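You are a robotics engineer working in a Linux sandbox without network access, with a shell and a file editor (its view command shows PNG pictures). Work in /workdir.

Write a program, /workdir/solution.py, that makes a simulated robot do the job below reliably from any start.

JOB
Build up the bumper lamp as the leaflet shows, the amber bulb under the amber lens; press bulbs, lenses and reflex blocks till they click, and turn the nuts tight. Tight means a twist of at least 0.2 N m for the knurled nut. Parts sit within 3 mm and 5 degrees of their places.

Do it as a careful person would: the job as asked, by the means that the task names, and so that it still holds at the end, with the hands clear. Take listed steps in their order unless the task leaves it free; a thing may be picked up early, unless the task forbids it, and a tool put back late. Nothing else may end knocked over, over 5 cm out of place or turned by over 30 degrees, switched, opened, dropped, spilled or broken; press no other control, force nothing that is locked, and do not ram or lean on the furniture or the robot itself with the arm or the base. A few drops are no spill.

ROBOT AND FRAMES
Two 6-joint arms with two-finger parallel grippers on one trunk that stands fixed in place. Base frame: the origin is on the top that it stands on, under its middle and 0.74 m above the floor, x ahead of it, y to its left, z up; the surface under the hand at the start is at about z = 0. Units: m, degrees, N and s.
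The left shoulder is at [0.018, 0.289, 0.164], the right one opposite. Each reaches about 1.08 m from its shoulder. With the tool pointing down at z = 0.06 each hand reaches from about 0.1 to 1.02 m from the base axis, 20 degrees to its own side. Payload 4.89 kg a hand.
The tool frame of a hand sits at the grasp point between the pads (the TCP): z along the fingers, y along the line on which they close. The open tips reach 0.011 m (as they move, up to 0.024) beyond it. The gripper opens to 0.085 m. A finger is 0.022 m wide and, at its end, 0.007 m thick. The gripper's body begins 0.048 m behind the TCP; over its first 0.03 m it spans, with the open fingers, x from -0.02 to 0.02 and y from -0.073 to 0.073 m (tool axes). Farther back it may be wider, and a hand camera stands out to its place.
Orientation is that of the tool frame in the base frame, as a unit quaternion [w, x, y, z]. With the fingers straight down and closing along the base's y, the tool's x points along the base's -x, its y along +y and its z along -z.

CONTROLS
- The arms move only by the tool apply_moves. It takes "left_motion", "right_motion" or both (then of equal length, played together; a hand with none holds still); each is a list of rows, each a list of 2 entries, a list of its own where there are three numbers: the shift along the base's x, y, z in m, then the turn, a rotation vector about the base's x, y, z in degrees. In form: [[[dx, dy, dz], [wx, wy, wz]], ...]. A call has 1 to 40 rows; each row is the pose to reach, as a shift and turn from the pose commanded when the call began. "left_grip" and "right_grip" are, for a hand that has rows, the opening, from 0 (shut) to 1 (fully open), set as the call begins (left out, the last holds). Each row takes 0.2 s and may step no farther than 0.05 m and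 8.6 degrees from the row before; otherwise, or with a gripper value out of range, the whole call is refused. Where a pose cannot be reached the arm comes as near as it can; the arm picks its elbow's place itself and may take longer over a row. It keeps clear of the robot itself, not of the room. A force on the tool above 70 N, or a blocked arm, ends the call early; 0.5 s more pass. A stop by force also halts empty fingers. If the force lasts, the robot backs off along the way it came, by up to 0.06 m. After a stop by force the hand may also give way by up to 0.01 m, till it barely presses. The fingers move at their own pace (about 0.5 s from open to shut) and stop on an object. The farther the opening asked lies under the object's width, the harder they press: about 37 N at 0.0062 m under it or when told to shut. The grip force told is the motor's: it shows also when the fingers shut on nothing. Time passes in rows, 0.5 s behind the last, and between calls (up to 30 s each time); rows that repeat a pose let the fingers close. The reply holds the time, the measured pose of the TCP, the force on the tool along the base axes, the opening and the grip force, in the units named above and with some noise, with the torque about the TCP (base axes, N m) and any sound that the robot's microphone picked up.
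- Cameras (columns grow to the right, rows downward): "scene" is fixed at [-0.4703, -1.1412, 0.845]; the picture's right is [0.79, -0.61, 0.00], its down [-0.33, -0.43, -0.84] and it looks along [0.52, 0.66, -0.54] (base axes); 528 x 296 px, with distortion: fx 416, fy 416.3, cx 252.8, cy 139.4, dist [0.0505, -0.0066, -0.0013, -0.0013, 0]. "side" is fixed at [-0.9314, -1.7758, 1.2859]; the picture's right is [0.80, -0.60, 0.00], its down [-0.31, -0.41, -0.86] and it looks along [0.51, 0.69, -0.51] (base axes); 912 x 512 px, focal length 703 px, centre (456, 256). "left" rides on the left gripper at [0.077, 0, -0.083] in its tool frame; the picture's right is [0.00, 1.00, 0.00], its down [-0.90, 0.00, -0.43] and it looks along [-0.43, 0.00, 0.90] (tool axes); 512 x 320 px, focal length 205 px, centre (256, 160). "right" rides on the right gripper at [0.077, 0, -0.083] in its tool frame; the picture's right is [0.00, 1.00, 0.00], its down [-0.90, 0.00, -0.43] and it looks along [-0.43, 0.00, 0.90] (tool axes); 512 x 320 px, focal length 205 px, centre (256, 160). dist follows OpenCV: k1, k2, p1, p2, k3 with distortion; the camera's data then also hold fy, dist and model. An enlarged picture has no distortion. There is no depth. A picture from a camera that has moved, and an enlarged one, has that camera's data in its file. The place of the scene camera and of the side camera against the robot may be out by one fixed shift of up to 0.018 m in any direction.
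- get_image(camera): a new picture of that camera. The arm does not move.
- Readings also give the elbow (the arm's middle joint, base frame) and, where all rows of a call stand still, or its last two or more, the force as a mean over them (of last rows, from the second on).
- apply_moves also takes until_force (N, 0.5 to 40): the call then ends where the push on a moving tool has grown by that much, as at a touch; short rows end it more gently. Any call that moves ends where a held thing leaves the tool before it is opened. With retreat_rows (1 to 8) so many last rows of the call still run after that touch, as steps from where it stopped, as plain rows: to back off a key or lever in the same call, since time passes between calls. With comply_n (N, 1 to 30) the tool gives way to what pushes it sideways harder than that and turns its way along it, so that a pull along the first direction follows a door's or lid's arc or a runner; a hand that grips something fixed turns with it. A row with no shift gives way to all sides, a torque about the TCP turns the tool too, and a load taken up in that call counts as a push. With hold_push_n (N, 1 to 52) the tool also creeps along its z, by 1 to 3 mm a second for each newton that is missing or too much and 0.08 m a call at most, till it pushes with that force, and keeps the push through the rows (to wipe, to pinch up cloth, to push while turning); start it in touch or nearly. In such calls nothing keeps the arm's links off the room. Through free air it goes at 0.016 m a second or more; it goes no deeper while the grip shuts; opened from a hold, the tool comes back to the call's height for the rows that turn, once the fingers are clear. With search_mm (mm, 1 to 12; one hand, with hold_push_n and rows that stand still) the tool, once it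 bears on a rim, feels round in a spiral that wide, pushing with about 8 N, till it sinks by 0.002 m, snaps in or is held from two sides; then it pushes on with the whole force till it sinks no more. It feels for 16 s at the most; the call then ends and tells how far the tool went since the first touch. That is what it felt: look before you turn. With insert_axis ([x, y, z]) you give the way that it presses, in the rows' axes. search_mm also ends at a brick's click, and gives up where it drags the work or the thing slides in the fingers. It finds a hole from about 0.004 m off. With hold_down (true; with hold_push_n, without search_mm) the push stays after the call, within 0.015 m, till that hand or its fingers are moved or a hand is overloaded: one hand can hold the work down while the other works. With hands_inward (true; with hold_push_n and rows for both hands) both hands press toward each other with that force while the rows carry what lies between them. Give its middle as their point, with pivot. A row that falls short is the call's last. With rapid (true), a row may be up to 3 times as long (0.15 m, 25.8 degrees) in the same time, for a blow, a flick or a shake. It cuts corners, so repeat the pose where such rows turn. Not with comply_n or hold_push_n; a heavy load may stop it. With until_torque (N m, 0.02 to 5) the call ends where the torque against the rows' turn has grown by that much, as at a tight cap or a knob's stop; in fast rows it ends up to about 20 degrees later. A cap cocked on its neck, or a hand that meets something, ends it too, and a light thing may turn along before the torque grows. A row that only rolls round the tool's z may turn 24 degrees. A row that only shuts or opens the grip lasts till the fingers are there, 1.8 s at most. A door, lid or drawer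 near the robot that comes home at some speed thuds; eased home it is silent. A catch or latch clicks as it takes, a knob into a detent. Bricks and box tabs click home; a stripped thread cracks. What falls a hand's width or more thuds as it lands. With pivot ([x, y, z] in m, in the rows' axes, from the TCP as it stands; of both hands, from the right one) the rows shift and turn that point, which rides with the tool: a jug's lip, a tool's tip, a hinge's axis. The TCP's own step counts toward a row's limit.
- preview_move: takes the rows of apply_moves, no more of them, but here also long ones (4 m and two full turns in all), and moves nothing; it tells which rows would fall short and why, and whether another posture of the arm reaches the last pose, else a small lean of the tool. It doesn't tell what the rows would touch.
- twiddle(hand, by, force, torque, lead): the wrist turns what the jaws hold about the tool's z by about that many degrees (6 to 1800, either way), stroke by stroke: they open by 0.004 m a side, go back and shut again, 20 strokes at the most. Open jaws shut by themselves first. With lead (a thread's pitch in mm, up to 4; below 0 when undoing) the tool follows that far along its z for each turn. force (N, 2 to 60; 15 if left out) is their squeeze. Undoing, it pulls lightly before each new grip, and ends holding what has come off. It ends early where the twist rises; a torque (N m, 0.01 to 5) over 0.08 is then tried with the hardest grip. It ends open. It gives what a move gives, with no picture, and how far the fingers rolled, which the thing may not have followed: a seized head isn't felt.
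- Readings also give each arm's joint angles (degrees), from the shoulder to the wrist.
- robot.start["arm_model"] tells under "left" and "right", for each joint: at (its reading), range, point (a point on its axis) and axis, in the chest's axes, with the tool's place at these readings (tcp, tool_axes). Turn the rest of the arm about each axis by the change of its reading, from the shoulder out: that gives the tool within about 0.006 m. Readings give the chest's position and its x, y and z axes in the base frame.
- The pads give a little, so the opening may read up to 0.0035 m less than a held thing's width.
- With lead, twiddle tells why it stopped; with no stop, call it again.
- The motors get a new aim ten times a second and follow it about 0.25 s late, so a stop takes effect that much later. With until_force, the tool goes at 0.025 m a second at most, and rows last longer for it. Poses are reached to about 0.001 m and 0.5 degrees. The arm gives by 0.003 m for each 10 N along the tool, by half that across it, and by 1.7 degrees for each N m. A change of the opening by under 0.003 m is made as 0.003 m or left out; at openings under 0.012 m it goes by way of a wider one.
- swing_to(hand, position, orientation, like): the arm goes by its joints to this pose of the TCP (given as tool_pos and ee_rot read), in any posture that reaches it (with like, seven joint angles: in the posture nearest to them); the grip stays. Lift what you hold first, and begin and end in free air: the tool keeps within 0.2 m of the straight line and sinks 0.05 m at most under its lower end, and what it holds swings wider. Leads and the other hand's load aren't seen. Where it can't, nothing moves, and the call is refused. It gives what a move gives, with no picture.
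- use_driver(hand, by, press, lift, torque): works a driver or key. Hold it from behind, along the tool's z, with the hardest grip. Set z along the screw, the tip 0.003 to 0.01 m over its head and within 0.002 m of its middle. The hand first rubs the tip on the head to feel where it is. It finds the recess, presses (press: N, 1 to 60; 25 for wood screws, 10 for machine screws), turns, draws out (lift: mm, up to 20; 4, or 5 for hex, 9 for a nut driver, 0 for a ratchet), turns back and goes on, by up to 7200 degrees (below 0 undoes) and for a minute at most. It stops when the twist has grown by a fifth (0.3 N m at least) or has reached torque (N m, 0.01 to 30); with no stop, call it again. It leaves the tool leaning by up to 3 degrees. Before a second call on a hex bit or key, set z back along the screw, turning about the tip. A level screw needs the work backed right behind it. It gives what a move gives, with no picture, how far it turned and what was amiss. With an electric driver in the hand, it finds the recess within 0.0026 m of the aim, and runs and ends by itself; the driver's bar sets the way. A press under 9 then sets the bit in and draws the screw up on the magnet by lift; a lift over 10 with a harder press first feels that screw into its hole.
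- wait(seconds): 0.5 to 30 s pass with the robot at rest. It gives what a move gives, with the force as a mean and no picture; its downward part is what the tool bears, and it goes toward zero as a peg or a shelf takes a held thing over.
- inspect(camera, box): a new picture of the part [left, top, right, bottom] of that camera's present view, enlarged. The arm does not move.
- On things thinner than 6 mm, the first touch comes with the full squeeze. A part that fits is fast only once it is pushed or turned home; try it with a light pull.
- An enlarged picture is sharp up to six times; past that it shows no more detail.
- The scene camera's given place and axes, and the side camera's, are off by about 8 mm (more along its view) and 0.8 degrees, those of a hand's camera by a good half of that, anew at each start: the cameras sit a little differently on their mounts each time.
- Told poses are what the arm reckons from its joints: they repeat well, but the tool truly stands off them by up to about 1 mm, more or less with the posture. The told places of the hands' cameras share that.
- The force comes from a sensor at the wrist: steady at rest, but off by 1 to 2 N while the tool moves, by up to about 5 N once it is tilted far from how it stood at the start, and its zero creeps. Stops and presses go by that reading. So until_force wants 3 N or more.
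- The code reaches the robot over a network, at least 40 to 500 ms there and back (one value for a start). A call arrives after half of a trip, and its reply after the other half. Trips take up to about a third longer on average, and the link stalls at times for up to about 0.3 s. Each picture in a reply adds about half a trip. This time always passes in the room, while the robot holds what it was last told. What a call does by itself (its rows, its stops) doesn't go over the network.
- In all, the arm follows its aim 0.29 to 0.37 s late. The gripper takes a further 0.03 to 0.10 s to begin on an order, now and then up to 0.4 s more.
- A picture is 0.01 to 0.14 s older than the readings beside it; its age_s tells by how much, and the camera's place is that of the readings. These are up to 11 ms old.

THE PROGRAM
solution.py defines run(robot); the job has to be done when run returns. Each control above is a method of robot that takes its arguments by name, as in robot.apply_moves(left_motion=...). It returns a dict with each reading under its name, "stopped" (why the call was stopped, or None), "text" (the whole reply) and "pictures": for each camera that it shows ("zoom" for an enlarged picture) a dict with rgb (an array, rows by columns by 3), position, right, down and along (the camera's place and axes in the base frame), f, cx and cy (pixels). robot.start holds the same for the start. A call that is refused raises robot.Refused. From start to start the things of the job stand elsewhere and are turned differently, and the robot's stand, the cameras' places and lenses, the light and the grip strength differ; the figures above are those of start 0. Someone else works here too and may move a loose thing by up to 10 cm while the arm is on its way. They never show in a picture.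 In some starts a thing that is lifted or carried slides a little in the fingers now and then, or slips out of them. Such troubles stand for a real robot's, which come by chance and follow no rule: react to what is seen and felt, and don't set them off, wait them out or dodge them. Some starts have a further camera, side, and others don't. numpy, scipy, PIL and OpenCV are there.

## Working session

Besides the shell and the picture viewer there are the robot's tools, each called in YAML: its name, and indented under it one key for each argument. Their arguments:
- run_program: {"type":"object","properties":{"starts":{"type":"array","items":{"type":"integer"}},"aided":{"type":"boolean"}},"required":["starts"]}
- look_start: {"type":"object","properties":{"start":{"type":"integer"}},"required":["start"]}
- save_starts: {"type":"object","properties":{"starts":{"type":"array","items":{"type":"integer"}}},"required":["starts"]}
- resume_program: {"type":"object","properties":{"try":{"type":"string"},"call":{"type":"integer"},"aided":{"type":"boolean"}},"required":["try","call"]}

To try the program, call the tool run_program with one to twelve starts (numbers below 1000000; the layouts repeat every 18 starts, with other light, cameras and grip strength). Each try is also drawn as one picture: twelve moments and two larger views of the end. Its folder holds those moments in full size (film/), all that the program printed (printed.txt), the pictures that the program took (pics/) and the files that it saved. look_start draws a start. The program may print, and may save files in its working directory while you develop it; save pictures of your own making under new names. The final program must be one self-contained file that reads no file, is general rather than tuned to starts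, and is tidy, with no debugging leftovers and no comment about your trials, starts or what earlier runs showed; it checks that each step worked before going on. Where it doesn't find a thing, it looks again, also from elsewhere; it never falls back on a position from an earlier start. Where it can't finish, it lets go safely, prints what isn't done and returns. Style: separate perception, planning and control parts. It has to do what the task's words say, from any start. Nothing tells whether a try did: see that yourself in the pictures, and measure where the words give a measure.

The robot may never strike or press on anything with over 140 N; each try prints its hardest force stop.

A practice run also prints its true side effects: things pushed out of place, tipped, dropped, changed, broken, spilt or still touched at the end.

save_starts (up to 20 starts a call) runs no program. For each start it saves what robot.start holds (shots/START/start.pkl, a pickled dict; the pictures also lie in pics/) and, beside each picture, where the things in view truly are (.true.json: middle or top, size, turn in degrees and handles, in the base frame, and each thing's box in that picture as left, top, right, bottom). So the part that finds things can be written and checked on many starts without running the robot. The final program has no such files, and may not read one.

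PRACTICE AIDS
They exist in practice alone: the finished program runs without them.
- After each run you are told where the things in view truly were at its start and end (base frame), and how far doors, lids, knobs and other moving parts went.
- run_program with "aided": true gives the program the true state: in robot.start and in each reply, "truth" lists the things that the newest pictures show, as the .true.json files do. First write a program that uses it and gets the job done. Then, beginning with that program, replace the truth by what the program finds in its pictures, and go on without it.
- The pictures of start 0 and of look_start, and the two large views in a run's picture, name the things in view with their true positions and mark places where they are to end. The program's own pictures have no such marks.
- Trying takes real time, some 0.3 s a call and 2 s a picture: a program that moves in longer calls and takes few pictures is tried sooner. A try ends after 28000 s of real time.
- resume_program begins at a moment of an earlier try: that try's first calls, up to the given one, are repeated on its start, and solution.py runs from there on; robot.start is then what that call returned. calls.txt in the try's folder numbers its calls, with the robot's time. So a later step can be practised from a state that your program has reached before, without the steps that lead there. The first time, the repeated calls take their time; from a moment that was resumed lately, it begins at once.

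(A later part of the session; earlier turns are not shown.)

```bash
cd /workdir && cat src/55_grasp.py src/60_control.py
```

```text
# ======================================================================================
# Planning: grasps, and setting a part down on the way to take it anew
# ======================================================================================

FINGER_PLAY, TIGHT_PLAY, HOVER, SAG = 0.006, 0.003, 0.05, 0.012
SLANTS = [quarter + slant for quarter in (0, 90, 180, 270) for slant in (0, 20, 35, 40, 45, 50, 55, 70)]


@dataclass(eq=False)
class Grasp:
    """The tool's pose in the part's frame, the width between the pads, and how poor the hold is."""
    tool: np.ndarray
    width: float
    cost: float = 0.0
    play: float = FINGER_PLAY

    @property
    def opening(self):
        return min(FULL_OPENING, self.width + 2 * self.play)

    @property
    def from_top(self):
        return self.tool[2, 2] < -0.96


@dataclass(eq=False)
class Seat:
    """A place in the housing, x along it in millimetres, and the kind of part that goes there."""
    kind: Kind
    x: float

    def poses(self, housing):
        """The part's poses when it is home; they differ by the part's symmetry."""
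        home = housing @ shift(self.x * MM, 0, FITTINGS[self.kind].height * MM)
        return [home @ turn(Z, yaw) for yaw in range(0, 360, 30 if self.kind is NUT else 180)]

    def goals(self, housing):
        """Where the hand may let go of the part, each pose with its cost."""
        return [(raised(home, short * MM), 0.3 * k) for home in self.poses(housing)
                for k, short in enumerate(FITTINGS[self.kind].let_go)]


@dataclass
class Leg:
    """One carry: an arm takes the part by a grasp to a place, which is its seat or a spot on the bench."""
    arm: "Arm"
    grasp: Grasp
    place: np.ndarray
    final: bool
    cost: float


def withdrawn(tools, distance):
    """Tool poses moved off a part: as nearly upwards as the pads' faces allow."""
    closing, out = tools[..., :3, 1], np.array(tools)
    out[..., :3, 3] += distance * unit(Z - closing * closing[..., 2:])
    return out


def both_ways(tips, approach, closing, width, cost=0.0):
    """The two grasps that bring the fingertips' middle to a point."""
    return [Grasp(pose(np.c_[np.cross(y, approach), y, approach], tips - fingertip(width) * approach), width, cost)
            for y in (closing, -closing)]


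def bulb_grasps(thing):
    """By the glass, with the pads upright as the bulb lies and the fingers leaning towards its dome."""
    up, grasps = upper_side(thing.pose), []
    for slant in (-55, -45, -35, -20, 0, 20, 35, 40, 45, 50, 55, 60, 70, 90):
        sin, cos = np.sin(np.radians(slant)), np.cos(np.radians(slant))
        tips = np.clip(PAD_HALF_WIDTH * abs(sin) - 0.0082, -0.006, 0.001) * up
        grasps += both_ways(tips + (0.0075 - 0.003 * sin) * Z, -sin * Z - cos * up, np.cross(Z, up), 0.02)
        grasps += both_ways(tips, sin * np.cross(Z, up) - cos * up, Z, 0.042, 5)
    return grasps


def nut_grasps(thing):
    grasps = []
    for across in ring(1, 0, 12) if abs(thing.pose[2, 2]) > 0.96 else [upper_side(thing.pose)]:
        for slant in (0, 20, 40, 45, 50, 90):
            sin, cos = np.sin(np.radians(slant)), np.cos(np.radians(slant))
            tips = (PAD_HALF_WIDTH * sin - 0.004) * cos * Z
            grasps += both_ways(tips, sin * -across - cos * Z, np.cross(Z, across), 0.0255, slant / 40)
    return grasps


def bezel_grasps():
    """Across the frame or else by one rail; so far from the middle that the camera sees the window's end."""
    across = [both_ways(np.array([x, 0, -0.003]), -Z, Y, 0.058, (x / 0.04) ** 2) for x in (0.035, 0.06, 0.09)]
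    rails = [both_ways(np.array([0.035, y, -0.003]), -Z, Y, 0.0065, 3) for y in (-0.0257, 0.0257)]
    outward = [grasp for pair in across + rails for grasp in pair if grasp.tool[0, 0] > 0]
    return outward + [Grasp(turn(Z, 180) @ grasp.tool, grasp.width, grasp.cost) for grasp in outward]


def grasps_for(thing):
    kind = thing.kind
    if kind in BULBS:
        return bulb_grasps(thing)
    if kind is NUT:
        return nut_grasps(thing)
    if kind is BEZEL:
        return bezel_grasps()
    grasps = []
    for closing, width in zip(np.eye(3), 2 * kind.half):
        for slant in SLANTS:
            approach = turn(closing, slant)[:3, :3] @ np.roll(closing, 1)
            grasps += both_ways(np.zeros(3), approach, closing, width, 0.3 * bool(slant % 90))
    if kind is REFLECTOR:
        grasps += both_ways(-0.0015 * Z, -Z, Y, 0.035, -0.3)
    if kind is BLOCK:
        grasps += [grasp for x in (-0.005, 0.005) for grasp in both_ways(x * X + 0.001 * Z, -Z, Y, 0.0432)]
    return grasps


def tight_grasps(thing):
    """Shallower and off-centre grasps with little play, for a part that lies close to other things."""
    size = np.median(thing.kind.half)
    offsets = [(0, 0), (0, 0.35)] + [(side, back) for side in (-0.45, 0.45) for back in (0, 0.35)]
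    return [Grasp(grasp.tool @ shift(side * size, 0, -back * size), grasp.width, grasp.cost + 3 + abs(side) + 2 * back,
                  TIGHT_PLAY)
            for grasp in grasps_for(thing) if (thing.pose @ grasp.tool)[2, 2] < -0.45 for side, back in offsets]


def load_balls(kind, grasp):
    """Balls in the tool frame that make up a held part, also for when it slides down between the pads."""
    radius, points = 0.003, []
    for at, half in kind.boxes:
        ticks = [np.linspace(radius - h, h - radius, int(2 * h / 0.02) + 2) for h in half]
        points.append(carry(inverse(grasp.tool) @ at, list(itertools.product(*ticks))))
    points = np.concatenate(points)
    return np.pad(np.r_[points, points + SAG * Z], ((0, 0), (0, 1)), constant_values=radius)


def as_set_down(thing, grasp):
    """The thing, turned so as to tell which side will be up on the bench: of an upright bulb, that of the hand."""
    upright_bulb = thing.kind in BULBS and thing.pose[2, 2] > 0.9
    return Thing(thing.kind, DOWN @ inverse(grasp.tool)) if upright_bulb else thing


def low_camera(tools):
    """The cost of taking a part with the camera on the hand's low side, from where it judges poorly."""
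    return 3 * np.clip(-tools[..., 2, 0], 0, 1)


class Planner:
    """Finds the cheapest chains of carries that bring a part to its seat."""

    EXTRA_CARRY, DEAR_CARRY = 8.0, 14.0

    def __init__(self, rig):
        self.rig, self.world = rig, rig.world

    def costs(self, thing, places, grasps, least=0.004):
        """How awkward each (arm, place, grasp) is; infinite where it cannot be done."""
        tools = np.array(places)[:, None] @ [grasp.tool for grasp in grasps]
        openings = np.array([grasp.opening for grasp in grasps])
        lean, tip = np.degrees(np.arccos(np.clip(-tools[..., 2, 2], -1, 1))), np.abs(tools[..., 2, 1])
        own = (lean / 45) ** 2 + 10 * tip ** 2 + [grasp.cost for grasp in grasps]
        costs = np.tile(np.where((lean < 62) & (tip < 0.75), own, np.inf), (2, 1, 1))
        for arm, table in zip(self.rig.arms, costs):
            space = self.rig.space(arm, [thing])
            for opening, height in itertools.product(np.unique(openings), (0.003, HOVER)):
                balls = hand_balls(opening)
                balls[balls[:, 3] > 0.005, 3] += 0.003
                chosen = np.isfinite(table) & (openings == opening)
                things, robot = space.room(withdrawn(tools[chosen], height), balls)
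                table[chosen] += np.where((things > 0) & (robot > least),
                                          20 * np.exp(-things / 0.002) + 4 * np.exp(-robot / 0.005), np.inf)
            table += 1.5 * np.linalg.norm(tools[..., :2, 3] - arm.chain.base[:2], axis=-1) ** 2
        return costs

    def spots(self, thing, count):
        """Roomy places on the bench: towards the housing, between the arms, and beside the part."""
        grid = MAP_POINTS[::5, ::5].reshape(-1, 3) + 0.005 * Z
        grid = grid[box_distance(grid, self.world.bench()) < -0.06]
        boxes = self.world.boxes([thing]) + [(shift(spot), np.full(3, 0.035)) for spot in self.world.unclear]
        room = np.min([box_distance(grid, box) for box in boxes], axis=0)
        room -= np.hypot(*thing.kind.half[:2])
        feet = np.min([np.linalg.norm(grid[:, :2] - arm.chain.base[:2], axis=1) for arm in self.rig.arms], axis=0)
        feet = np.minimum(feet, np.linalg.norm(grid[:, :2], axis=1) + 0.1)
        merit = np.where(room > 0.015, 8 * np.minimum(room, 0.07) + 3 * np.minimum(feet, 0.3), -np.inf)
        housing, between = self.world.housing.at, np.array([0.3, 0, 0])
        spots = []
        for anchor in ((thing.at + housing) / 2, between, thing.at, between, housing)[:count]:
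            if np.isfinite(merit.max()):
                spots.append(grid[np.argmax(merit - 1.5 * np.linalg.norm(grid - anchor, axis=1))] * [1, 1, 0])
                merit[np.linalg.norm(grid - spots[-1], axis=1) < 0.1] = -np.inf
        return spots

    def stops(self, thing, grasp, count):
        """Poses in which the part can be left on the bench."""
        kind, rests = thing.kind, [laid_flat(thing.kind, as_set_down(thing, grasp).pose)]
        if kind not in BULBS and rests[0][2, 2] < 0.9:
            rests.append(shift(kind.half[2] * Z))
        if kind not in BULBS and (thing.pose[2, 2] < -0.5 or np.abs(thing.pose[2, :3]).max() < 0.9):
            rests += [rest @ turn(Z, flip) for rest in kind.rests[1:3] for flip in (0, 180)]
        return [shift(spot) @ turn(Z, yaw) @ rest
                for spot in self.spots(thing, count) for rest in rests for yaw in range(0, 360, 30)]

    def leg_to_bench(self, arm, thing, grasp):
        """The easiest carry that gets a held part out of the hand."""
        stops = self.stops(thing, grasp, 5)
        costs = self.costs(thing, stops, [grasp])[self.rig.arms.index(arm), :, 0] if stops else [np.inf]
        if np.isinf(min(costs)):
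            raise NoWay(f"there is no room for the {thing.kind.name}")
        return Leg(arm, grasp, stops[np.argmin(costs)], False, min(costs))

    def fits_there(self, arm, thing, place, grasp):
        return np.isfinite(self.costs(thing, [place], [grasp])[self.rig.arms.index(arm)]).all()

    def top_touches(self, thing):
        """(arm, tool pose) for the ways to put shut fingertips on a part in its seat, the best first."""
        top = thing.kind.half[2] * Z
        grasps = [grasp for closing in ring(1, 0, 8)[:4] for grasp in both_ways(top, -Z, closing, 0.0)]
        costs = self.costs(thing, [thing.pose], grasps)[:, 0]
        costs += [[2.0 * (arm is not self.rig.working)] for arm in self.rig.arms]
        return [(self.rig.arms[a], thing.pose @ grasps[g].tool)
                for a, g in sorted(zip(*np.nonzero(np.isfinite(costs))), key=lambda index: costs[index])]

    def best_leg(self, thing, seat, held=None, by_bench=False):
        """The first carry of the best way to the seat, or None. held is the arm and the grasp that hold the part."""
        if held:
            first = np.array([[0.0 if arm is held[0] else np.inf] for arm in self.rig.arms])
            return self._best_leg(thing, seat, [held[1]], first, by_bench)
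        legs = []
        for grasps in (grasps_for(thing), tight_grasps(thing)):
            if grasps and all(leg.cost > 3 * self.EXTRA_CARRY for leg in legs):
                first = self.costs(thing, [thing.pose], grasps, -0.025)[:, 0]
                first += low_camera(thing.pose @ [grasp.tool for grasp in grasps])
                chosen = np.argsort(first.min(axis=0))[:min(200, np.isfinite(first).any(axis=0).sum())]
                leg = len(chosen) and self._best_leg(thing, seat, [grasps[g] for g in chosen], first[:, chosen], by_bench)
                legs += [leg] if leg else []
        return min(legs, key=lambda leg: leg.cost, default=None)

    def _best_leg(self, thing, seat, starts, first, by_bench):
        """first holds the cost for each arm of having the part in each of the starting grasps."""
        places, extra = map(list, zip(*seat.goals(self.world.housing.pose)))
        seat_count = len(places)

        def seating(grasps):
            costs = self.costs(thing, places[:seat_count], grasps) + np.array(extra)[:, None]
            return costs + [0 if grasp.from_top or thing.kind in BULBS else np.inf for grasp in grasps]

        totals = direct = first[:, None] + seating(starts) + (np.inf if by_bench else 0)
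        for count, enough in ((2, self.DEAR_CARRY), (5, np.inf)):
            if totals.min() < enough or not (stops := self.stops(thing, starts[0], count)):
                break
            grasps = grasps_for(as_set_down(thing, starts[0]))
            there, final = self.costs(thing, stops, grasps), seating(grasps).min(axis=1, keepdims=True)
            taking = there + low_camera(np.array(stops)[:, None] @ [grasp.tool for grasp in grasps])
            detour = np.linalg.norm(np.array(stops)[:, :3, 3] - thing.at, axis=1) + self.EXTRA_CARRY
            onward = final
            for _ in range(3):
                rest = (taking + onward).min(axis=(0, 2)) + detour
                onward = np.minimum(final, (there + rest[:, None]).min(axis=1, keepdims=True))
            places = places[:seat_count] + stops
            totals = np.concatenate([direct, first[:, None] + self.costs(thing, stops, starts) + rest[:, None]], axis=1)
        a, p, g = np.unravel_index(np.argmin(totals), totals.shape)
        return Leg(self.rig.arms[a], starts[g], places[p], p < seat_count, totals.min()) if totals.min() < np.inf else None


# ======================================================================================
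# Control
# ======================================================================================

ROW_STRIDE, ROW_SWING, ROWS_PER_CALL = 0.045, 8.0, 40
WAITING_JOINTS = np.array([-150.0, -10, 108, 98, 90, 0])


class Arm:
    """One arm with its gripper and camera."""

    def __init__(self, robot, hand, readings):
        self.robot, self.hand, self.readings = robot, hand, readings
        self.chain = Chain(robot.start["arm_model"][hand], robot.start["chest position"])
        self.aim = self.tool
        self.grip, self.housing = self.opening, None  # the housing's pose as this arm's camera sees it
        self.trail, self.barred = [], []  # the postures that it came by, and those to which no way was found
        self.bumps = []  # where the tool stood when the arm met something unforeseen
        self.camera_fix, self.focal = np.eye(4), robot.start["pictures"][hand]["f"]
        self.side = self.chain.mirror[1]
        self.waiting_pose = self.chain.tool(WAITING_JOINTS)[0]

    def mirrored(self, x, y, z, yaw, lean):
        """A pose given for the left arm, as this arm takes it."""
        return tool_at([x, self.side * y, z], self.side * yaw, lean)

    @property
    def tool(self):
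        w, x, y, z = self.readings[self.hand + "_ee_rot"]
        return pose(Rotation.from_quat([x, y, z, w]).as_matrix(), self.readings[self.hand + "_tool_pos"])

    @property
    def joints(self):
        return np.delete(np.array(self.readings[self.hand + "_joint angles"], float), 2)

    @property
    def opening(self):
        return self.readings[self.hand + "_opening"]

    @property
    def force(self):
        return np.array(self.readings[self.hand + "_force"])

    def bar(self, tool):
        """Keeps plans away from a tool pose."""
        self.barred.append(self.chain.joints(tool)[0])

    def grips(self, width):
        return -0.004 < self.opening - width < 0.003 and self.readings[self.hand + "_finger_force"] > 5

    def read(self, reply):
        self.readings.update(reply)
        self.readings["sounds"] += str(reply.get("heard", "")) + " "
        return reply

    def rows(self, poses):
        steps = np.array([step_between(self.aim, p) for p in poses])
        for k in range(1, len(steps)):
            angle = np.linalg.norm(steps[k, 3:])
            if angle > 90 and steps[k, 3:] @ steps[k - 1, 3:] < 0:
                steps[k, 3:] *= 1 - 360 / angle
        return [[step[:3].tolist(), step[3:].tolist()] for step in steps]

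    def play(self, poses, grip=None, **options):
        """Runs one call through the poses. The aim is what the next call's rows start from."""
        if grip is not None:
            self.grip = grip
            options[self.hand + "_grip"] = float(np.clip(grip / FULL_OPENING, 0, 1))
        try:
            reply = self.read(self.robot.apply_moves(**{self.hand + "_motion": self.rows(poses)}, **options))
        except self.robot.Refused as refusal:
            self.aim = self.tool
            raise Trouble(f"a move of the {self.hand} arm was refused: {refusal}") from None
        if "hold_push_n" in options or "the measured one" in str(reply["stopped"]):
            self.aim = self.tool
        elif reply["stopped"]:
            way = [p for a, b in zip([self.aim] + poses, poses) for p in line_of_poses(a, b, 0.0002, 0.5)]
            self.aim = min(way, key=lambda p: np.dot(gap_between(p, self.tool), [1, 0.0005]))
        else:
            self.aim = poses[-1]
        return reply

    def follow(self, poses, grip=None):
        """Moves through free air. If it meets something there, it goes a little way back."""
        while poses:
            count = 1
            while count < min(len(poses), ROWS_PER_CALL) and gap_between(self.aim, poses[count])[1] < 160:
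                count += 1
            way = [self.aim] + poses[:count]
            stopped = self.play(way[1:], grip)["stopped"]
            poses, grip = poses[count:], None
            if stopped and "held thing" in stopped:
                raise Trouble(f"the {self.hand} hand lost what it held")
            if stopped:
                self.bumps.append(self.tool[:3, 3])
                self.retrace(way)
                raise Trouble(f"the {self.hand} arm was {stopped}")
            lag = step_between(self.aim, self.tool)
            if np.linalg.norm(lag[:3]) > 0.006 or np.linalg.norm(lag[3:]) > 3:
                self.aim = self.tool
                raise Trouble(f"the {self.hand} arm fell short by {np.linalg.norm(lag[:3]):.3f} m")
            self.aim = nudge(self.aim, 0.3 * lag)

    def retrace(self, way):
        """Goes back by a few of the poses along which the tool has come."""
        here = np.argmin([np.dot(gap_between(p, self.tool), [1, 0.005]) for p in way])
        back = [self.aim] + way[max(0, here - 4):max(1, here)][::-1]
        self.play([p for a, b in zip(back, back[1:]) for p in line_of_poses(a, b, ROW_STRIDE, ROW_SWING)])

    def go(self, target, grip=None, stride=ROW_STRIDE):
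        self.follow(line_of_poses(self.aim, target, stride, ROW_SWING), grip)

    def aim_for(self, target):
        """The aim that takes the tool to the target, allowing for how it stands off its aim now."""
        return nudge(self.aim, step_between(self.tool, target))

    def feel(self, target, force, stride):
        """Moves straight to the target, but stops where the push has grown by force. Tells whether it touched."""
        poses = line_of_poses(self.aim, self.aim_for(target), stride, 2)
        return any(self.play(poses[k:k + ROWS_PER_CALL], until_force=force)["stopped"]
                   for k in range(0, len(poses), ROWS_PER_CALL))

        self.play([self.aim], opening)

    def rise(self, height, grip=None):
        self.go(raised(self.aim, height), grip)

    def back_off(self, height):
        """Rises out of a push, under which the tool stood off its aim."""
        self.play(line_of_poses(self.aim, raised(self.aim, height), ROW_STRIDE, ROW_SWING))
        self.aim = self.tool

    def twiddle(self, **options):
        reply = self.read(self.robot.twiddle(hand=self.hand, **options))
        self.aim, self.grip = self.tool, self.opening
        return reply

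    def along(self, way):
        """Tool poses, one a row, that take the arm through the listed joint angles."""
        fine = np.concatenate([np.linspace(a, b, int(np.max(np.abs(b - a)) / 0.5) + 2)[1:]
                               for a, b in zip(way, way[1:])])
        tools, ends = self.chain.tool(fine), {tuple(joints) for joints in way}
        poses, last, last_joints = [], self.aim, way[0]
        for k, tool in enumerate(tools[:-1]):
            far, angle = gap_between(last, tools[k + 1])
            if (far > ROW_STRIDE or angle > ROW_SWING or tuple(fine[k]) in ends
                    or np.max(np.abs(fine[k + 1] - last_joints)) > 10):
                poses.append(tool)
                last, last_joints = tool, fine[k]
        return poses + [tools[-1]]

    def in_reach(self, poses):
        picked = np.unique(np.linspace(0, len(poses) - 1, ROWS_PER_CALL).round().astype(int))
        rows = self.rows(poses)
        reply = self.robot.preview_move(**{self.hand + "_motion": [rows[k] for k in picked]})
        return "fall short" not in reply["text"]
```

```bash
cd /workdir && cat src/40_kin.py src/45_space.py; cat exp/common.py build.py
```

```text
# ======================================================================================
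# Planning: the arms and what is in their way
# ======================================================================================

FULL_OPENING = 0.085
PAD_HALF_WIDTH = 0.011
PAD_LENGTH = 0.0375


def fingertip(opening):
    """How far the fingertips stand beyond the TCP; the fingers swing on links as they close."""
    return np.sqrt(0.0575 ** 2 - (opening / 2 - 0.0055) ** 2) - 0.033


def hand_balls(opening):
    """Balls (x, y, z, radius) in the tool frame that make up the gripper and its camera."""
    tip, half = fingertip(opening), opening / 2
    balls = []
    for side in (-1, 1):
        for x, back in itertools.product((-0.0075, 0, 0.0075), np.linspace(0.0035, 0.036, 6)):
            balls.append([x, side * (half + 0.0037), tip - back, 0.0037])
        knuckle = np.array([half + 0.008, tip - 0.044])
        corner = np.array([half + 0.026, tip - 0.050])
        driver = np.array([0.063, -0.068 - 0.24 * opening])
        for a, b, x in ((knuckle, np.array([0.013, -0.077]), 0.012), (corner, driver, 0.007)):
            for t, s in itertools.product(np.linspace(0, 1, 4), (-1, 1)):
                y, z = a + t * (b - a)
                balls.append([s * x, side * y, z, 0.0085])
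    balls += [[0, y, z, 0.021] for y in (-0.02, 0, 0.02) for z in (-0.069, -0.09)]
    balls += [[0, 0, z, 0.04] for z in (-0.12, -0.145)]
    balls += [[0.084, 0, -0.1, 0.021], [0.06, 0, -0.113, 0.012]]
    balls += [[-0.044, y, z, 0.017] for y in (-0.008, 0.008) for z in (-0.096, -0.112)]
    return np.array(balls)


class Chain:
    """Kinematics of one arm. The right arm is the mirror image of the left one."""

    SHOULDER_SIDE, ELBOW_SIDE, WRIST_SIDE = 0.138, 0.007, 0.134
    UPPER, FORE, WRIST, TOOL = 0.425, 0.392, 0.1, 0.242

    def __init__(self, model, chest):
        self.base = np.add(model["point"][0], chest)
        self.mirror = np.array([1.0, np.sign(self.base[1]), 1.0])
        self.low, self.high = np.delete(np.array(model["range"]), 2, axis=0).T

    def _frames(self, joints):
        q = np.radians(np.atleast_2d(joints)).T[:, :, None]
        ahead = np.cos(q[0]) * X - np.sin(q[0]) * Y
        side = np.sin(q[0]) * X + np.cos(q[0]) * Y
        elbow = self.UPPER * (ahead * np.sin(q[1]) + Z * np.cos(q[1]))
        wrist = elbow + self.FORE * (ahead * np.sin(q[1] + q[2]) + Z * np.cos(q[1] + q[2]))
        pitch = q[1] + q[2] - q[3]
        link = ahead * np.cos(pitch) - Z * np.sin(pitch)
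        z = -(Z * np.cos(pitch) + ahead * np.sin(pitch)) * np.sin(q[4]) - side * np.cos(q[4])
        x = -link * np.cos(q[5]) + np.cross(z, link) * np.sin(q[5])
        centre = wrist - self.WRIST_SIDE * side + self.WRIST * link
        return side, elbow, wrist, link, centre, x, z

    def tool(self, joints):
        """Tool poses for rows of six joint angles."""
        *_, centre, x, z = self._frames(joints)
        out = np.tile(np.eye(4), (len(x), 1, 1))
        out[:, :3, 0], out[:, :3, 2] = x * self.mirror, z * self.mirror
        out[:, :3, 1] = np.cross(out[:, :3, 2], out[:, :3, 0])
        out[:, :3, 3] = (centre + self.TOOL * z) * self.mirror + self.base
        return out

    def joints(self, tools, spare=1.5):
        """Joint angles (elbow up, wrist not flipped) for tool poses; NaN where they are not that far within range."""
        tools = np.reshape(tools, (-1, 4, 4))
        x, z = tools[:, :3, 0] * self.mirror, tools[:, :3, 2] * self.mirror
        centre = (tools[:, :3, 3] - self.base) * self.mirror - self.TOOL * z

        def dot(a, b):
            return np.sum(a * b, axis=1)

        with np.errstate(invalid="ignore"):
            out = np.sqrt(centre[:, 0] ** 2 + centre[:, 1] ** 2 - self.WRIST_SIDE ** 2)
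            q1 = -np.arctan2(centre[:, 1], centre[:, 0]) - np.arctan2(self.WRIST_SIDE, out)
            ahead = np.cos(q1)[:, None] * X - np.sin(q1)[:, None] * Y
            side = np.sin(q1)[:, None] * X + np.cos(q1)[:, None] * Y
            q5 = np.arccos(-dot(z, side))
            pitch = np.arctan2(-dot(z, ahead), -z[:, 2])
            link = ahead * np.cos(pitch)[:, None] - Z * np.sin(pitch)[:, None]
            q6 = np.arctan2(dot(x, np.cross(z, link)), -dot(x, link))
            u, v = out - self.WRIST * np.cos(pitch), centre[:, 2] + self.WRIST * np.sin(pitch)
            q3 = np.arccos((u * u + v * v - self.UPPER ** 2 - self.FORE ** 2) / (2 * self.UPPER * self.FORE))
            q2 = np.arctan2(u, v) - np.arctan2(self.FORE * np.sin(q3), self.UPPER + self.FORE * np.cos(q3))
            q = np.degrees(np.c_[q1, q2, q3, q2 + q3 - pitch, q5, q6])
            fine = np.all((q > self.low + spare) & (q < self.high - spare), axis=1)
            fine &= (q[:, 2] > 14 + spare) & (np.abs(q[:, 4] - 90) < 74 - spare) & (out > 0.04 + 0.0025 * spare)
        q[~fine] = np.nan
        return q

    def rods(self, joints):
        """The arm's links as rods with round ends: (starts, ends, radii), from the foot out."""
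        side, elbow, wrist, link, centre, _, z = self._frames(joints)
        hub, bend = np.zeros_like(side), wrist - self.WRIST_SIDE * side
        rods = [(hub - 0.15 * Z, hub - 0.14 * Z, 0.078),
                (hub - 0.12 * Z, hub + 0.025 * Z, 0.064),
                (hub, hub - 0.16 * side, 0.064),
                (hub - self.SHOULDER_SIDE * side, elbow - self.SHOULDER_SIDE * side, 0.056),
                (elbow - 0.02 * side, elbow - 0.16 * side, 0.062),
                (elbow - self.ELBOW_SIDE * side, wrist - self.ELBOW_SIDE * side, 0.044),
                (wrist + 0.015 * side, bend, 0.044),
                (bend - 0.02 * link, centre, 0.044),
                (centre - 0.02 * z, centre + 0.08 * z, 0.044)]
        starts, ends, radii = zip(*rods)
        return (np.stack(starts, 1) * self.mirror + self.base,
                np.stack(ends, 1) * self.mirror + self.base, np.array(radii))


def rod_distance(points, starts, ends, radii):
    """Distances (..., point, rod) from points (..., point, 3) to rods (..., rod, 3)."""
    along = (ends - starts)[..., None, :, :]
    offset = points[..., :, None, :] - starts[..., None, :, :]
    t = np.clip(np.sum(offset * along, -1) / np.sum(along * along, -1), 0, 1)
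    return np.linalg.norm(offset - t[..., None] * along, axis=-1) - radii


def box_distance(points, box):
    """Signed distances from points to a box given as (pose, half sizes)."""
    beyond = np.abs((points - box[0][:3, 3]) @ box[0][:3, :3]) - box[1]
    return np.linalg.norm(np.maximum(beyond, 0), axis=-1) + np.minimum(beyond.max(axis=-1), 0)


MAST_RODS = (np.array([[0, 0, 0.0], [0, 0, 0.1], [-0.075, 0, 0.085]]),
             np.array([[0, 0, 0.03], [-0.2, 0, 1.0], [0.055, 0, 0.085]]), np.array([0.055, 0.026, 0.036]))
FREE_GAP = 0.012


def hand_rods(tool):
    """A generous outline of a gripper, for the other arm to avoid."""
    starts = carry(tool, [[0, 0, -0.14], [0, -0.05, -0.05], [0, -0.035, 0], [-0.04, 0, -0.1]])
    ends = carry(tool, [[0, 0, -0.07], [0, 0.05, -0.05], [0, 0.035, 0], [0.085, 0, -0.1]])
    return starts, ends, np.array([0.042, 0.035, 0.028, 0.028])


class Space:
    """Where one arm may go while the other stands still."""

    def __init__(self, chain, other_chain, other_joints, boxes, barred):
        self.chain, self.boxes, self.barred = chain, list(boxes), barred
        starts, ends, radii = other_chain.rods(other_joints)
        hand = hand_rods(other_chain.tool(other_joints)[0])
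        self.rods = (np.r_[starts[0], hand[0], MAST_RODS[0]], np.r_[ends[0], hand[1], MAST_RODS[1]],
                     np.r_[radii + 0.02, hand[2] + 0.03, MAST_RODS[2] + 0.008])

    def gaps(self, joints, balls):
        """For rows of joint angles: the least room to things, and the least room to the robot."""
        joints = np.atleast_2d(joints)
        tools = self.chain.tool(joints)
        hand = np.einsum("nij,bj->nbi", tools[:, :3, :3], balls[:, :3]) + tools[:, None, :3, 3]
        starts, ends, radii = self.chain.rods(joints)
        counts = (0, 0, 3, 8, 3, 8, 4, 3, 3)
        link = np.repeat(np.arange(len(counts)), counts)
        t = np.concatenate([np.linspace(0, 1, n) for n in counts])[:, None]
        points = np.concatenate([hand, starts[:, link] * (1 - t) + ends[:, link] * t], axis=1)
        size = np.r_[balls[:, 3], radii[link]]
        padded = size + np.r_[np.zeros(len(balls)), np.full(len(link), 0.012)]

        lowest = points[..., 2] - padded
        things = lowest.min(axis=1)
        for box in self.boxes:
            reach = np.abs(box[0][:3, :3]) @ box[1]
            near = lowest < box[0][2, 3] + reach[2] + 0.04
            for axis in (0, 1):
                near &= np.abs(points[..., axis] - box[0][axis, 3]) < reach[axis] + padded + 0.04
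            rows, cols = np.nonzero(near)
            np.minimum.at(things, rows, box_distance(points[rows, cols], box) - padded[cols])

        robot = (rod_distance(points, *self.rods).min(axis=2) - size).min(axis=1)
        far_end = np.r_[np.ones(len(balls), bool), link >= 7]
        own = rod_distance(points[:, far_end], starts[:, :4], ends[:, :4], radii[:4]).min(axis=2)
        fore = rod_distance(hand, starts[:, 5:6], ends[:, 5:6], radii[5:6])[..., 0] - balls[:, 3]
        own = np.minimum((own - size[far_end]).min(axis=1), fore.min(axis=1))
        return things, np.minimum(robot, own - 0.026)

    def room(self, tools, balls):
        """Like gaps, for tool poses; far below zero where the arm cannot reach them."""
        joints = self.chain.joints(tools, spare=4.0)
        fine = ~np.isnan(joints[:, 0])
        for posture in self.barred:
            fine &= ~np.all(np.abs(joints - posture) < [2, 2, 2, 2, 2, 50], axis=1)
        things, robot = np.full((2, len(joints)), -1.0)
        if fine.any():
            things[fine], robot[fine] = self.gaps(joints[fine], balls)
        return things, robot

    def route(self, start, goal, balls, trail):
        """Joint angles to pass on a free way from start to goal, or None. The arm came to the start by the trail."""
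        things, robot = self.gaps([start, goal], balls)
        need = np.minimum(FREE_GAP, things - 0.002), np.minimum(0.01, robot - 0.003)
        ends = self.chain.tool([start, goal])[:, :3, 3]

        def free(a, b):
            way = joint_line(a, b)
            for some in (way[3::6], way):
                away = np.linalg.norm(self.chain.tool(some)[:, None, :3, 3] - ends, axis=2)
                for gap, least, full in zip(self.gaps(some, balls), need, (FREE_GAP, 0.01)):
                    if np.any(gap < np.minimum(full, (least + 0.1 * away).min(axis=1))):
                        return False
            return True

        def above(joints, height):
            return self.chain.joints(raised(self.chain.tool(joints)[0], height))[0]

        if free(start, goal):
            return [start, goal]
        for up, down in sorted(itertools.product((0, 0.04, 0.09, 0.16), repeat=2), key=sum)[1:]:
            way = [start, above(start, up), above(goal, down), goal]
            if not np.isnan(way).any() and all(free(a, b) for a, b in zip(way, way[1:])):
                return way
        ways_back = [[start]]
        for joints in trail[:-12:-1]:
            if self.gaps(joint_line(ways_back[-1][-1], joints), balls)[0].min() < min(0.003, need[0][0]):
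                break
            ways_back.append(ways_back[-1] + [joints])
        return self._searched_route([ways_back, [[goal]]], free)

    def _searched_route(self, trees, free):
        """Grows a tree of free moves from each end until the two meet."""
        chance, waists = np.random.default_rng(0), [tree[0][0][0] for tree in trees]
        low = np.maximum(self.chain.low + 5, [min(waists) - 25, -35, 50, 30, 45, -170])
        high = np.minimum(self.chain.high - 5, [max(waists) + 25, 45, 145, 150, 135, 170])

        def nearest(tree, joints):
            return min(tree, key=lambda way: np.sum(np.abs(way[-1] - joints) * [3, 3, 3, 1, 1, 0.3]))

        for k in range(900):
            way = nearest(trees[k % 2], sample := chance.uniform(low, high))
            joints = way[-1] + (sample - way[-1]) * chance.uniform(0.3, 1, 6) * chance.uniform(0.2, 1)
            if self.chain.tool(joints)[0, 2, 2] > -0.4 or not free(way[-1], joints):
                continue
            trees[k % 2].append(way + [joints])
            rest = nearest(trees[1 - k % 2], joints)
            if free(joints, rest[-1]):
                way = way + [joints] + rest[::-1]
                return shortened(way if k % 2 == 0 else way[::-1], free)
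        return None


def joint_line(a, b):
    """Joint angles in small steps from a to b."""
    return np.linspace(a, b, int(np.max(np.abs(b - a) / [1.2, 1.2, 1.5, 3, 3, 5])) + 4)


def shortened(way, free):
    out, here = [way[0]], 0
    while here < len(way) - 1:
        here = next(k for k in range(len(way) - 1, here, -1) if k == here + 1 or free(way[here], way[k]))
        out.append(way[here])
    return out
import pickle, time, os
KEPT=[]
T0=time.time()
def dump(obj,name):
    pickle.dump(obj,open(name,'wb'))
def pd(p):
    d=dict(p.__dict__)
    return {k:d[k] for k in('rgb','told','pose','f','centre','hand','tool','opening','rods','size')}
def keep(name,pictures,**extra):
    for p in pictures: KEPT.append(dict(pd(p),name=name,call=CALLS[0],truth=TRUTH[0],**extra))
LOG=open('log.txt','w'); REPLIES=open('replies.txt','w')
CALLS=[0]; TRUTH=[None]
def _fmt(x):
    if isinstance(x,np.ndarray):
        if x.shape==(4,4): x=to_step(x)
        if x.shape==(6,): return '['+' '.join('%.1f'%v for v in x*[1e3,1e3,1e3,1,1,1])+']'
        return '['+' '.join('%.4g'%v for v in x.ravel())+']'
    if isinstance(x,(tuple,list)): return '('+' '.join(_fmt(v) for v in x)+')'
    if isinstance(x,(float,np.floating)): return '%.4g'%x
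    return str(x)
def note(*a):
    LOG.write('%4.0f #%d '%(time.time()-T0,CALLS[0])+' '.join(_fmt(x) for x in a)+'\n'); LOG.flush()
class Spy:
    def __init__(self,robot,start=None):
        self._r=robot; self.start=start or robot.start; self.Refused=robot.Refused; self.last=None
    def __getattr__(self,name):
        f=getattr(self._r,name)
        def g(**k):
            CALLS[0]+=1
            REPLIES.write('#%d %s %s\n'%(CALLS[0],name,{a:(len(b) if a.endswith('motion') else b) for a,b in k.items()}))
            r=f(**k)
            if r.get('truth'): TRUTH[0]=r['truth']
            if name not in('inspect','get_image'): REPLIES.write('   '+r['text'].replace('\n',' | ')+'\n')
            REPLIES.flush(); return r
        return g
KINDS={k.name:k for k in list(KIT)+[BEZEL,HOUSING,LEAFLET]+list(PROPS)}
def save_state(rig,tag=None):
    st=rig.robot.start
    dump(dict(call=CALLS[0],things=[dict(t.__dict__,kind=t.kind.name) for t in rig.world.things],
      arms=[{k:getattr(a,k) for k in('camera_fix','housing','aim','grip')} for a in rig.arms],
      colours=rig.world.bay_colours,readings={k:v for k,v in rig.readings.items() if k not in('pictures','truth')},
      start={'arm_model':st['arm_model'],'chest position':st['chest position'],'pictures':{h:{'f':st['pictures'][h]['f']} for h in HANDS}}),'state_%d.pkl'%CALLS[0])
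    note('STATE',tag)
def load_state(robot,path):
    s=pickle.load(open(path,'rb')); CALLS[0]=s['call']
    start={**s['readings'],**{k:v for k,v in robot.start.items() if k!='pictures'},**s['start']}
    world=World(); world.unexplored=[]; world.bay_colours=s.get('colours',['white','red','amber'])
    world.things=[Thing(**dict(t,kind=KINDS[t['kind']])) for t in s['things']]; world.housing=world.things[0]
    rig=Rig(Spy(robot,start),world)
    for a,d in zip(rig.arms,s['arms']): a.__dict__.update(d)
    return rig
_run,_fill,_begin=run,Job.fill,Job.begin
def _fill2(self,seat):
    note('=====',seat.kind.name,seat.x); _fill(self,seat); save_state(self.rig)
def _begin2(self):
    _begin(self); save_state(self.rig)
Job.fill,Job.begin=_fill2,_begin2
def carry_on(rig):
    job=Job(rig); w=rig.world
    for seat in seats_in_order(w.bay_colours)[sum(t.fitted for t in w.things):]: job.fill(seat)
    job.finish()
def run(robot):
    try: _run(Spy(robot)); note('END')
    finally: dump(KEPT,'kept.pkl')
def true_near(at):
    tr=TRUTH[0]
    if not tr: return None
    ts=tr['things'] if isinstance(tr,dict) else tr
    t=min(ts,key=lambda t:np.linalg.norm(np.array(t['centre'])-at))
    return t['name'],(at-t['centre'])*1000,t.get('yaw'),t.get('tilt')
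_add=World.add
def _add2(self,thing):
    note('ADD',thing.kind.name,thing.pose,thing.pose[2,:3],true_near(thing.at)); _add(self,thing)
World.add=_add2
import sys,glob
# usage: build.py [extra files...]   (extra files are appended; they may redefine run)
src=sorted(glob.glob('/workdir/src/*.py'))
txt=''.join(open(f).read() for f in src)
open('/workdir/lib.py','w').write(txt)
if len(sys.argv)>1 and sys.argv[1]=='lib': sys.exit()
for f in sys.argv[1:]: txt+='\n\n'+open(f).read()
open('/workdir/solution.py','w').write(txt)
compile(txt,'solution.py','exec')
```

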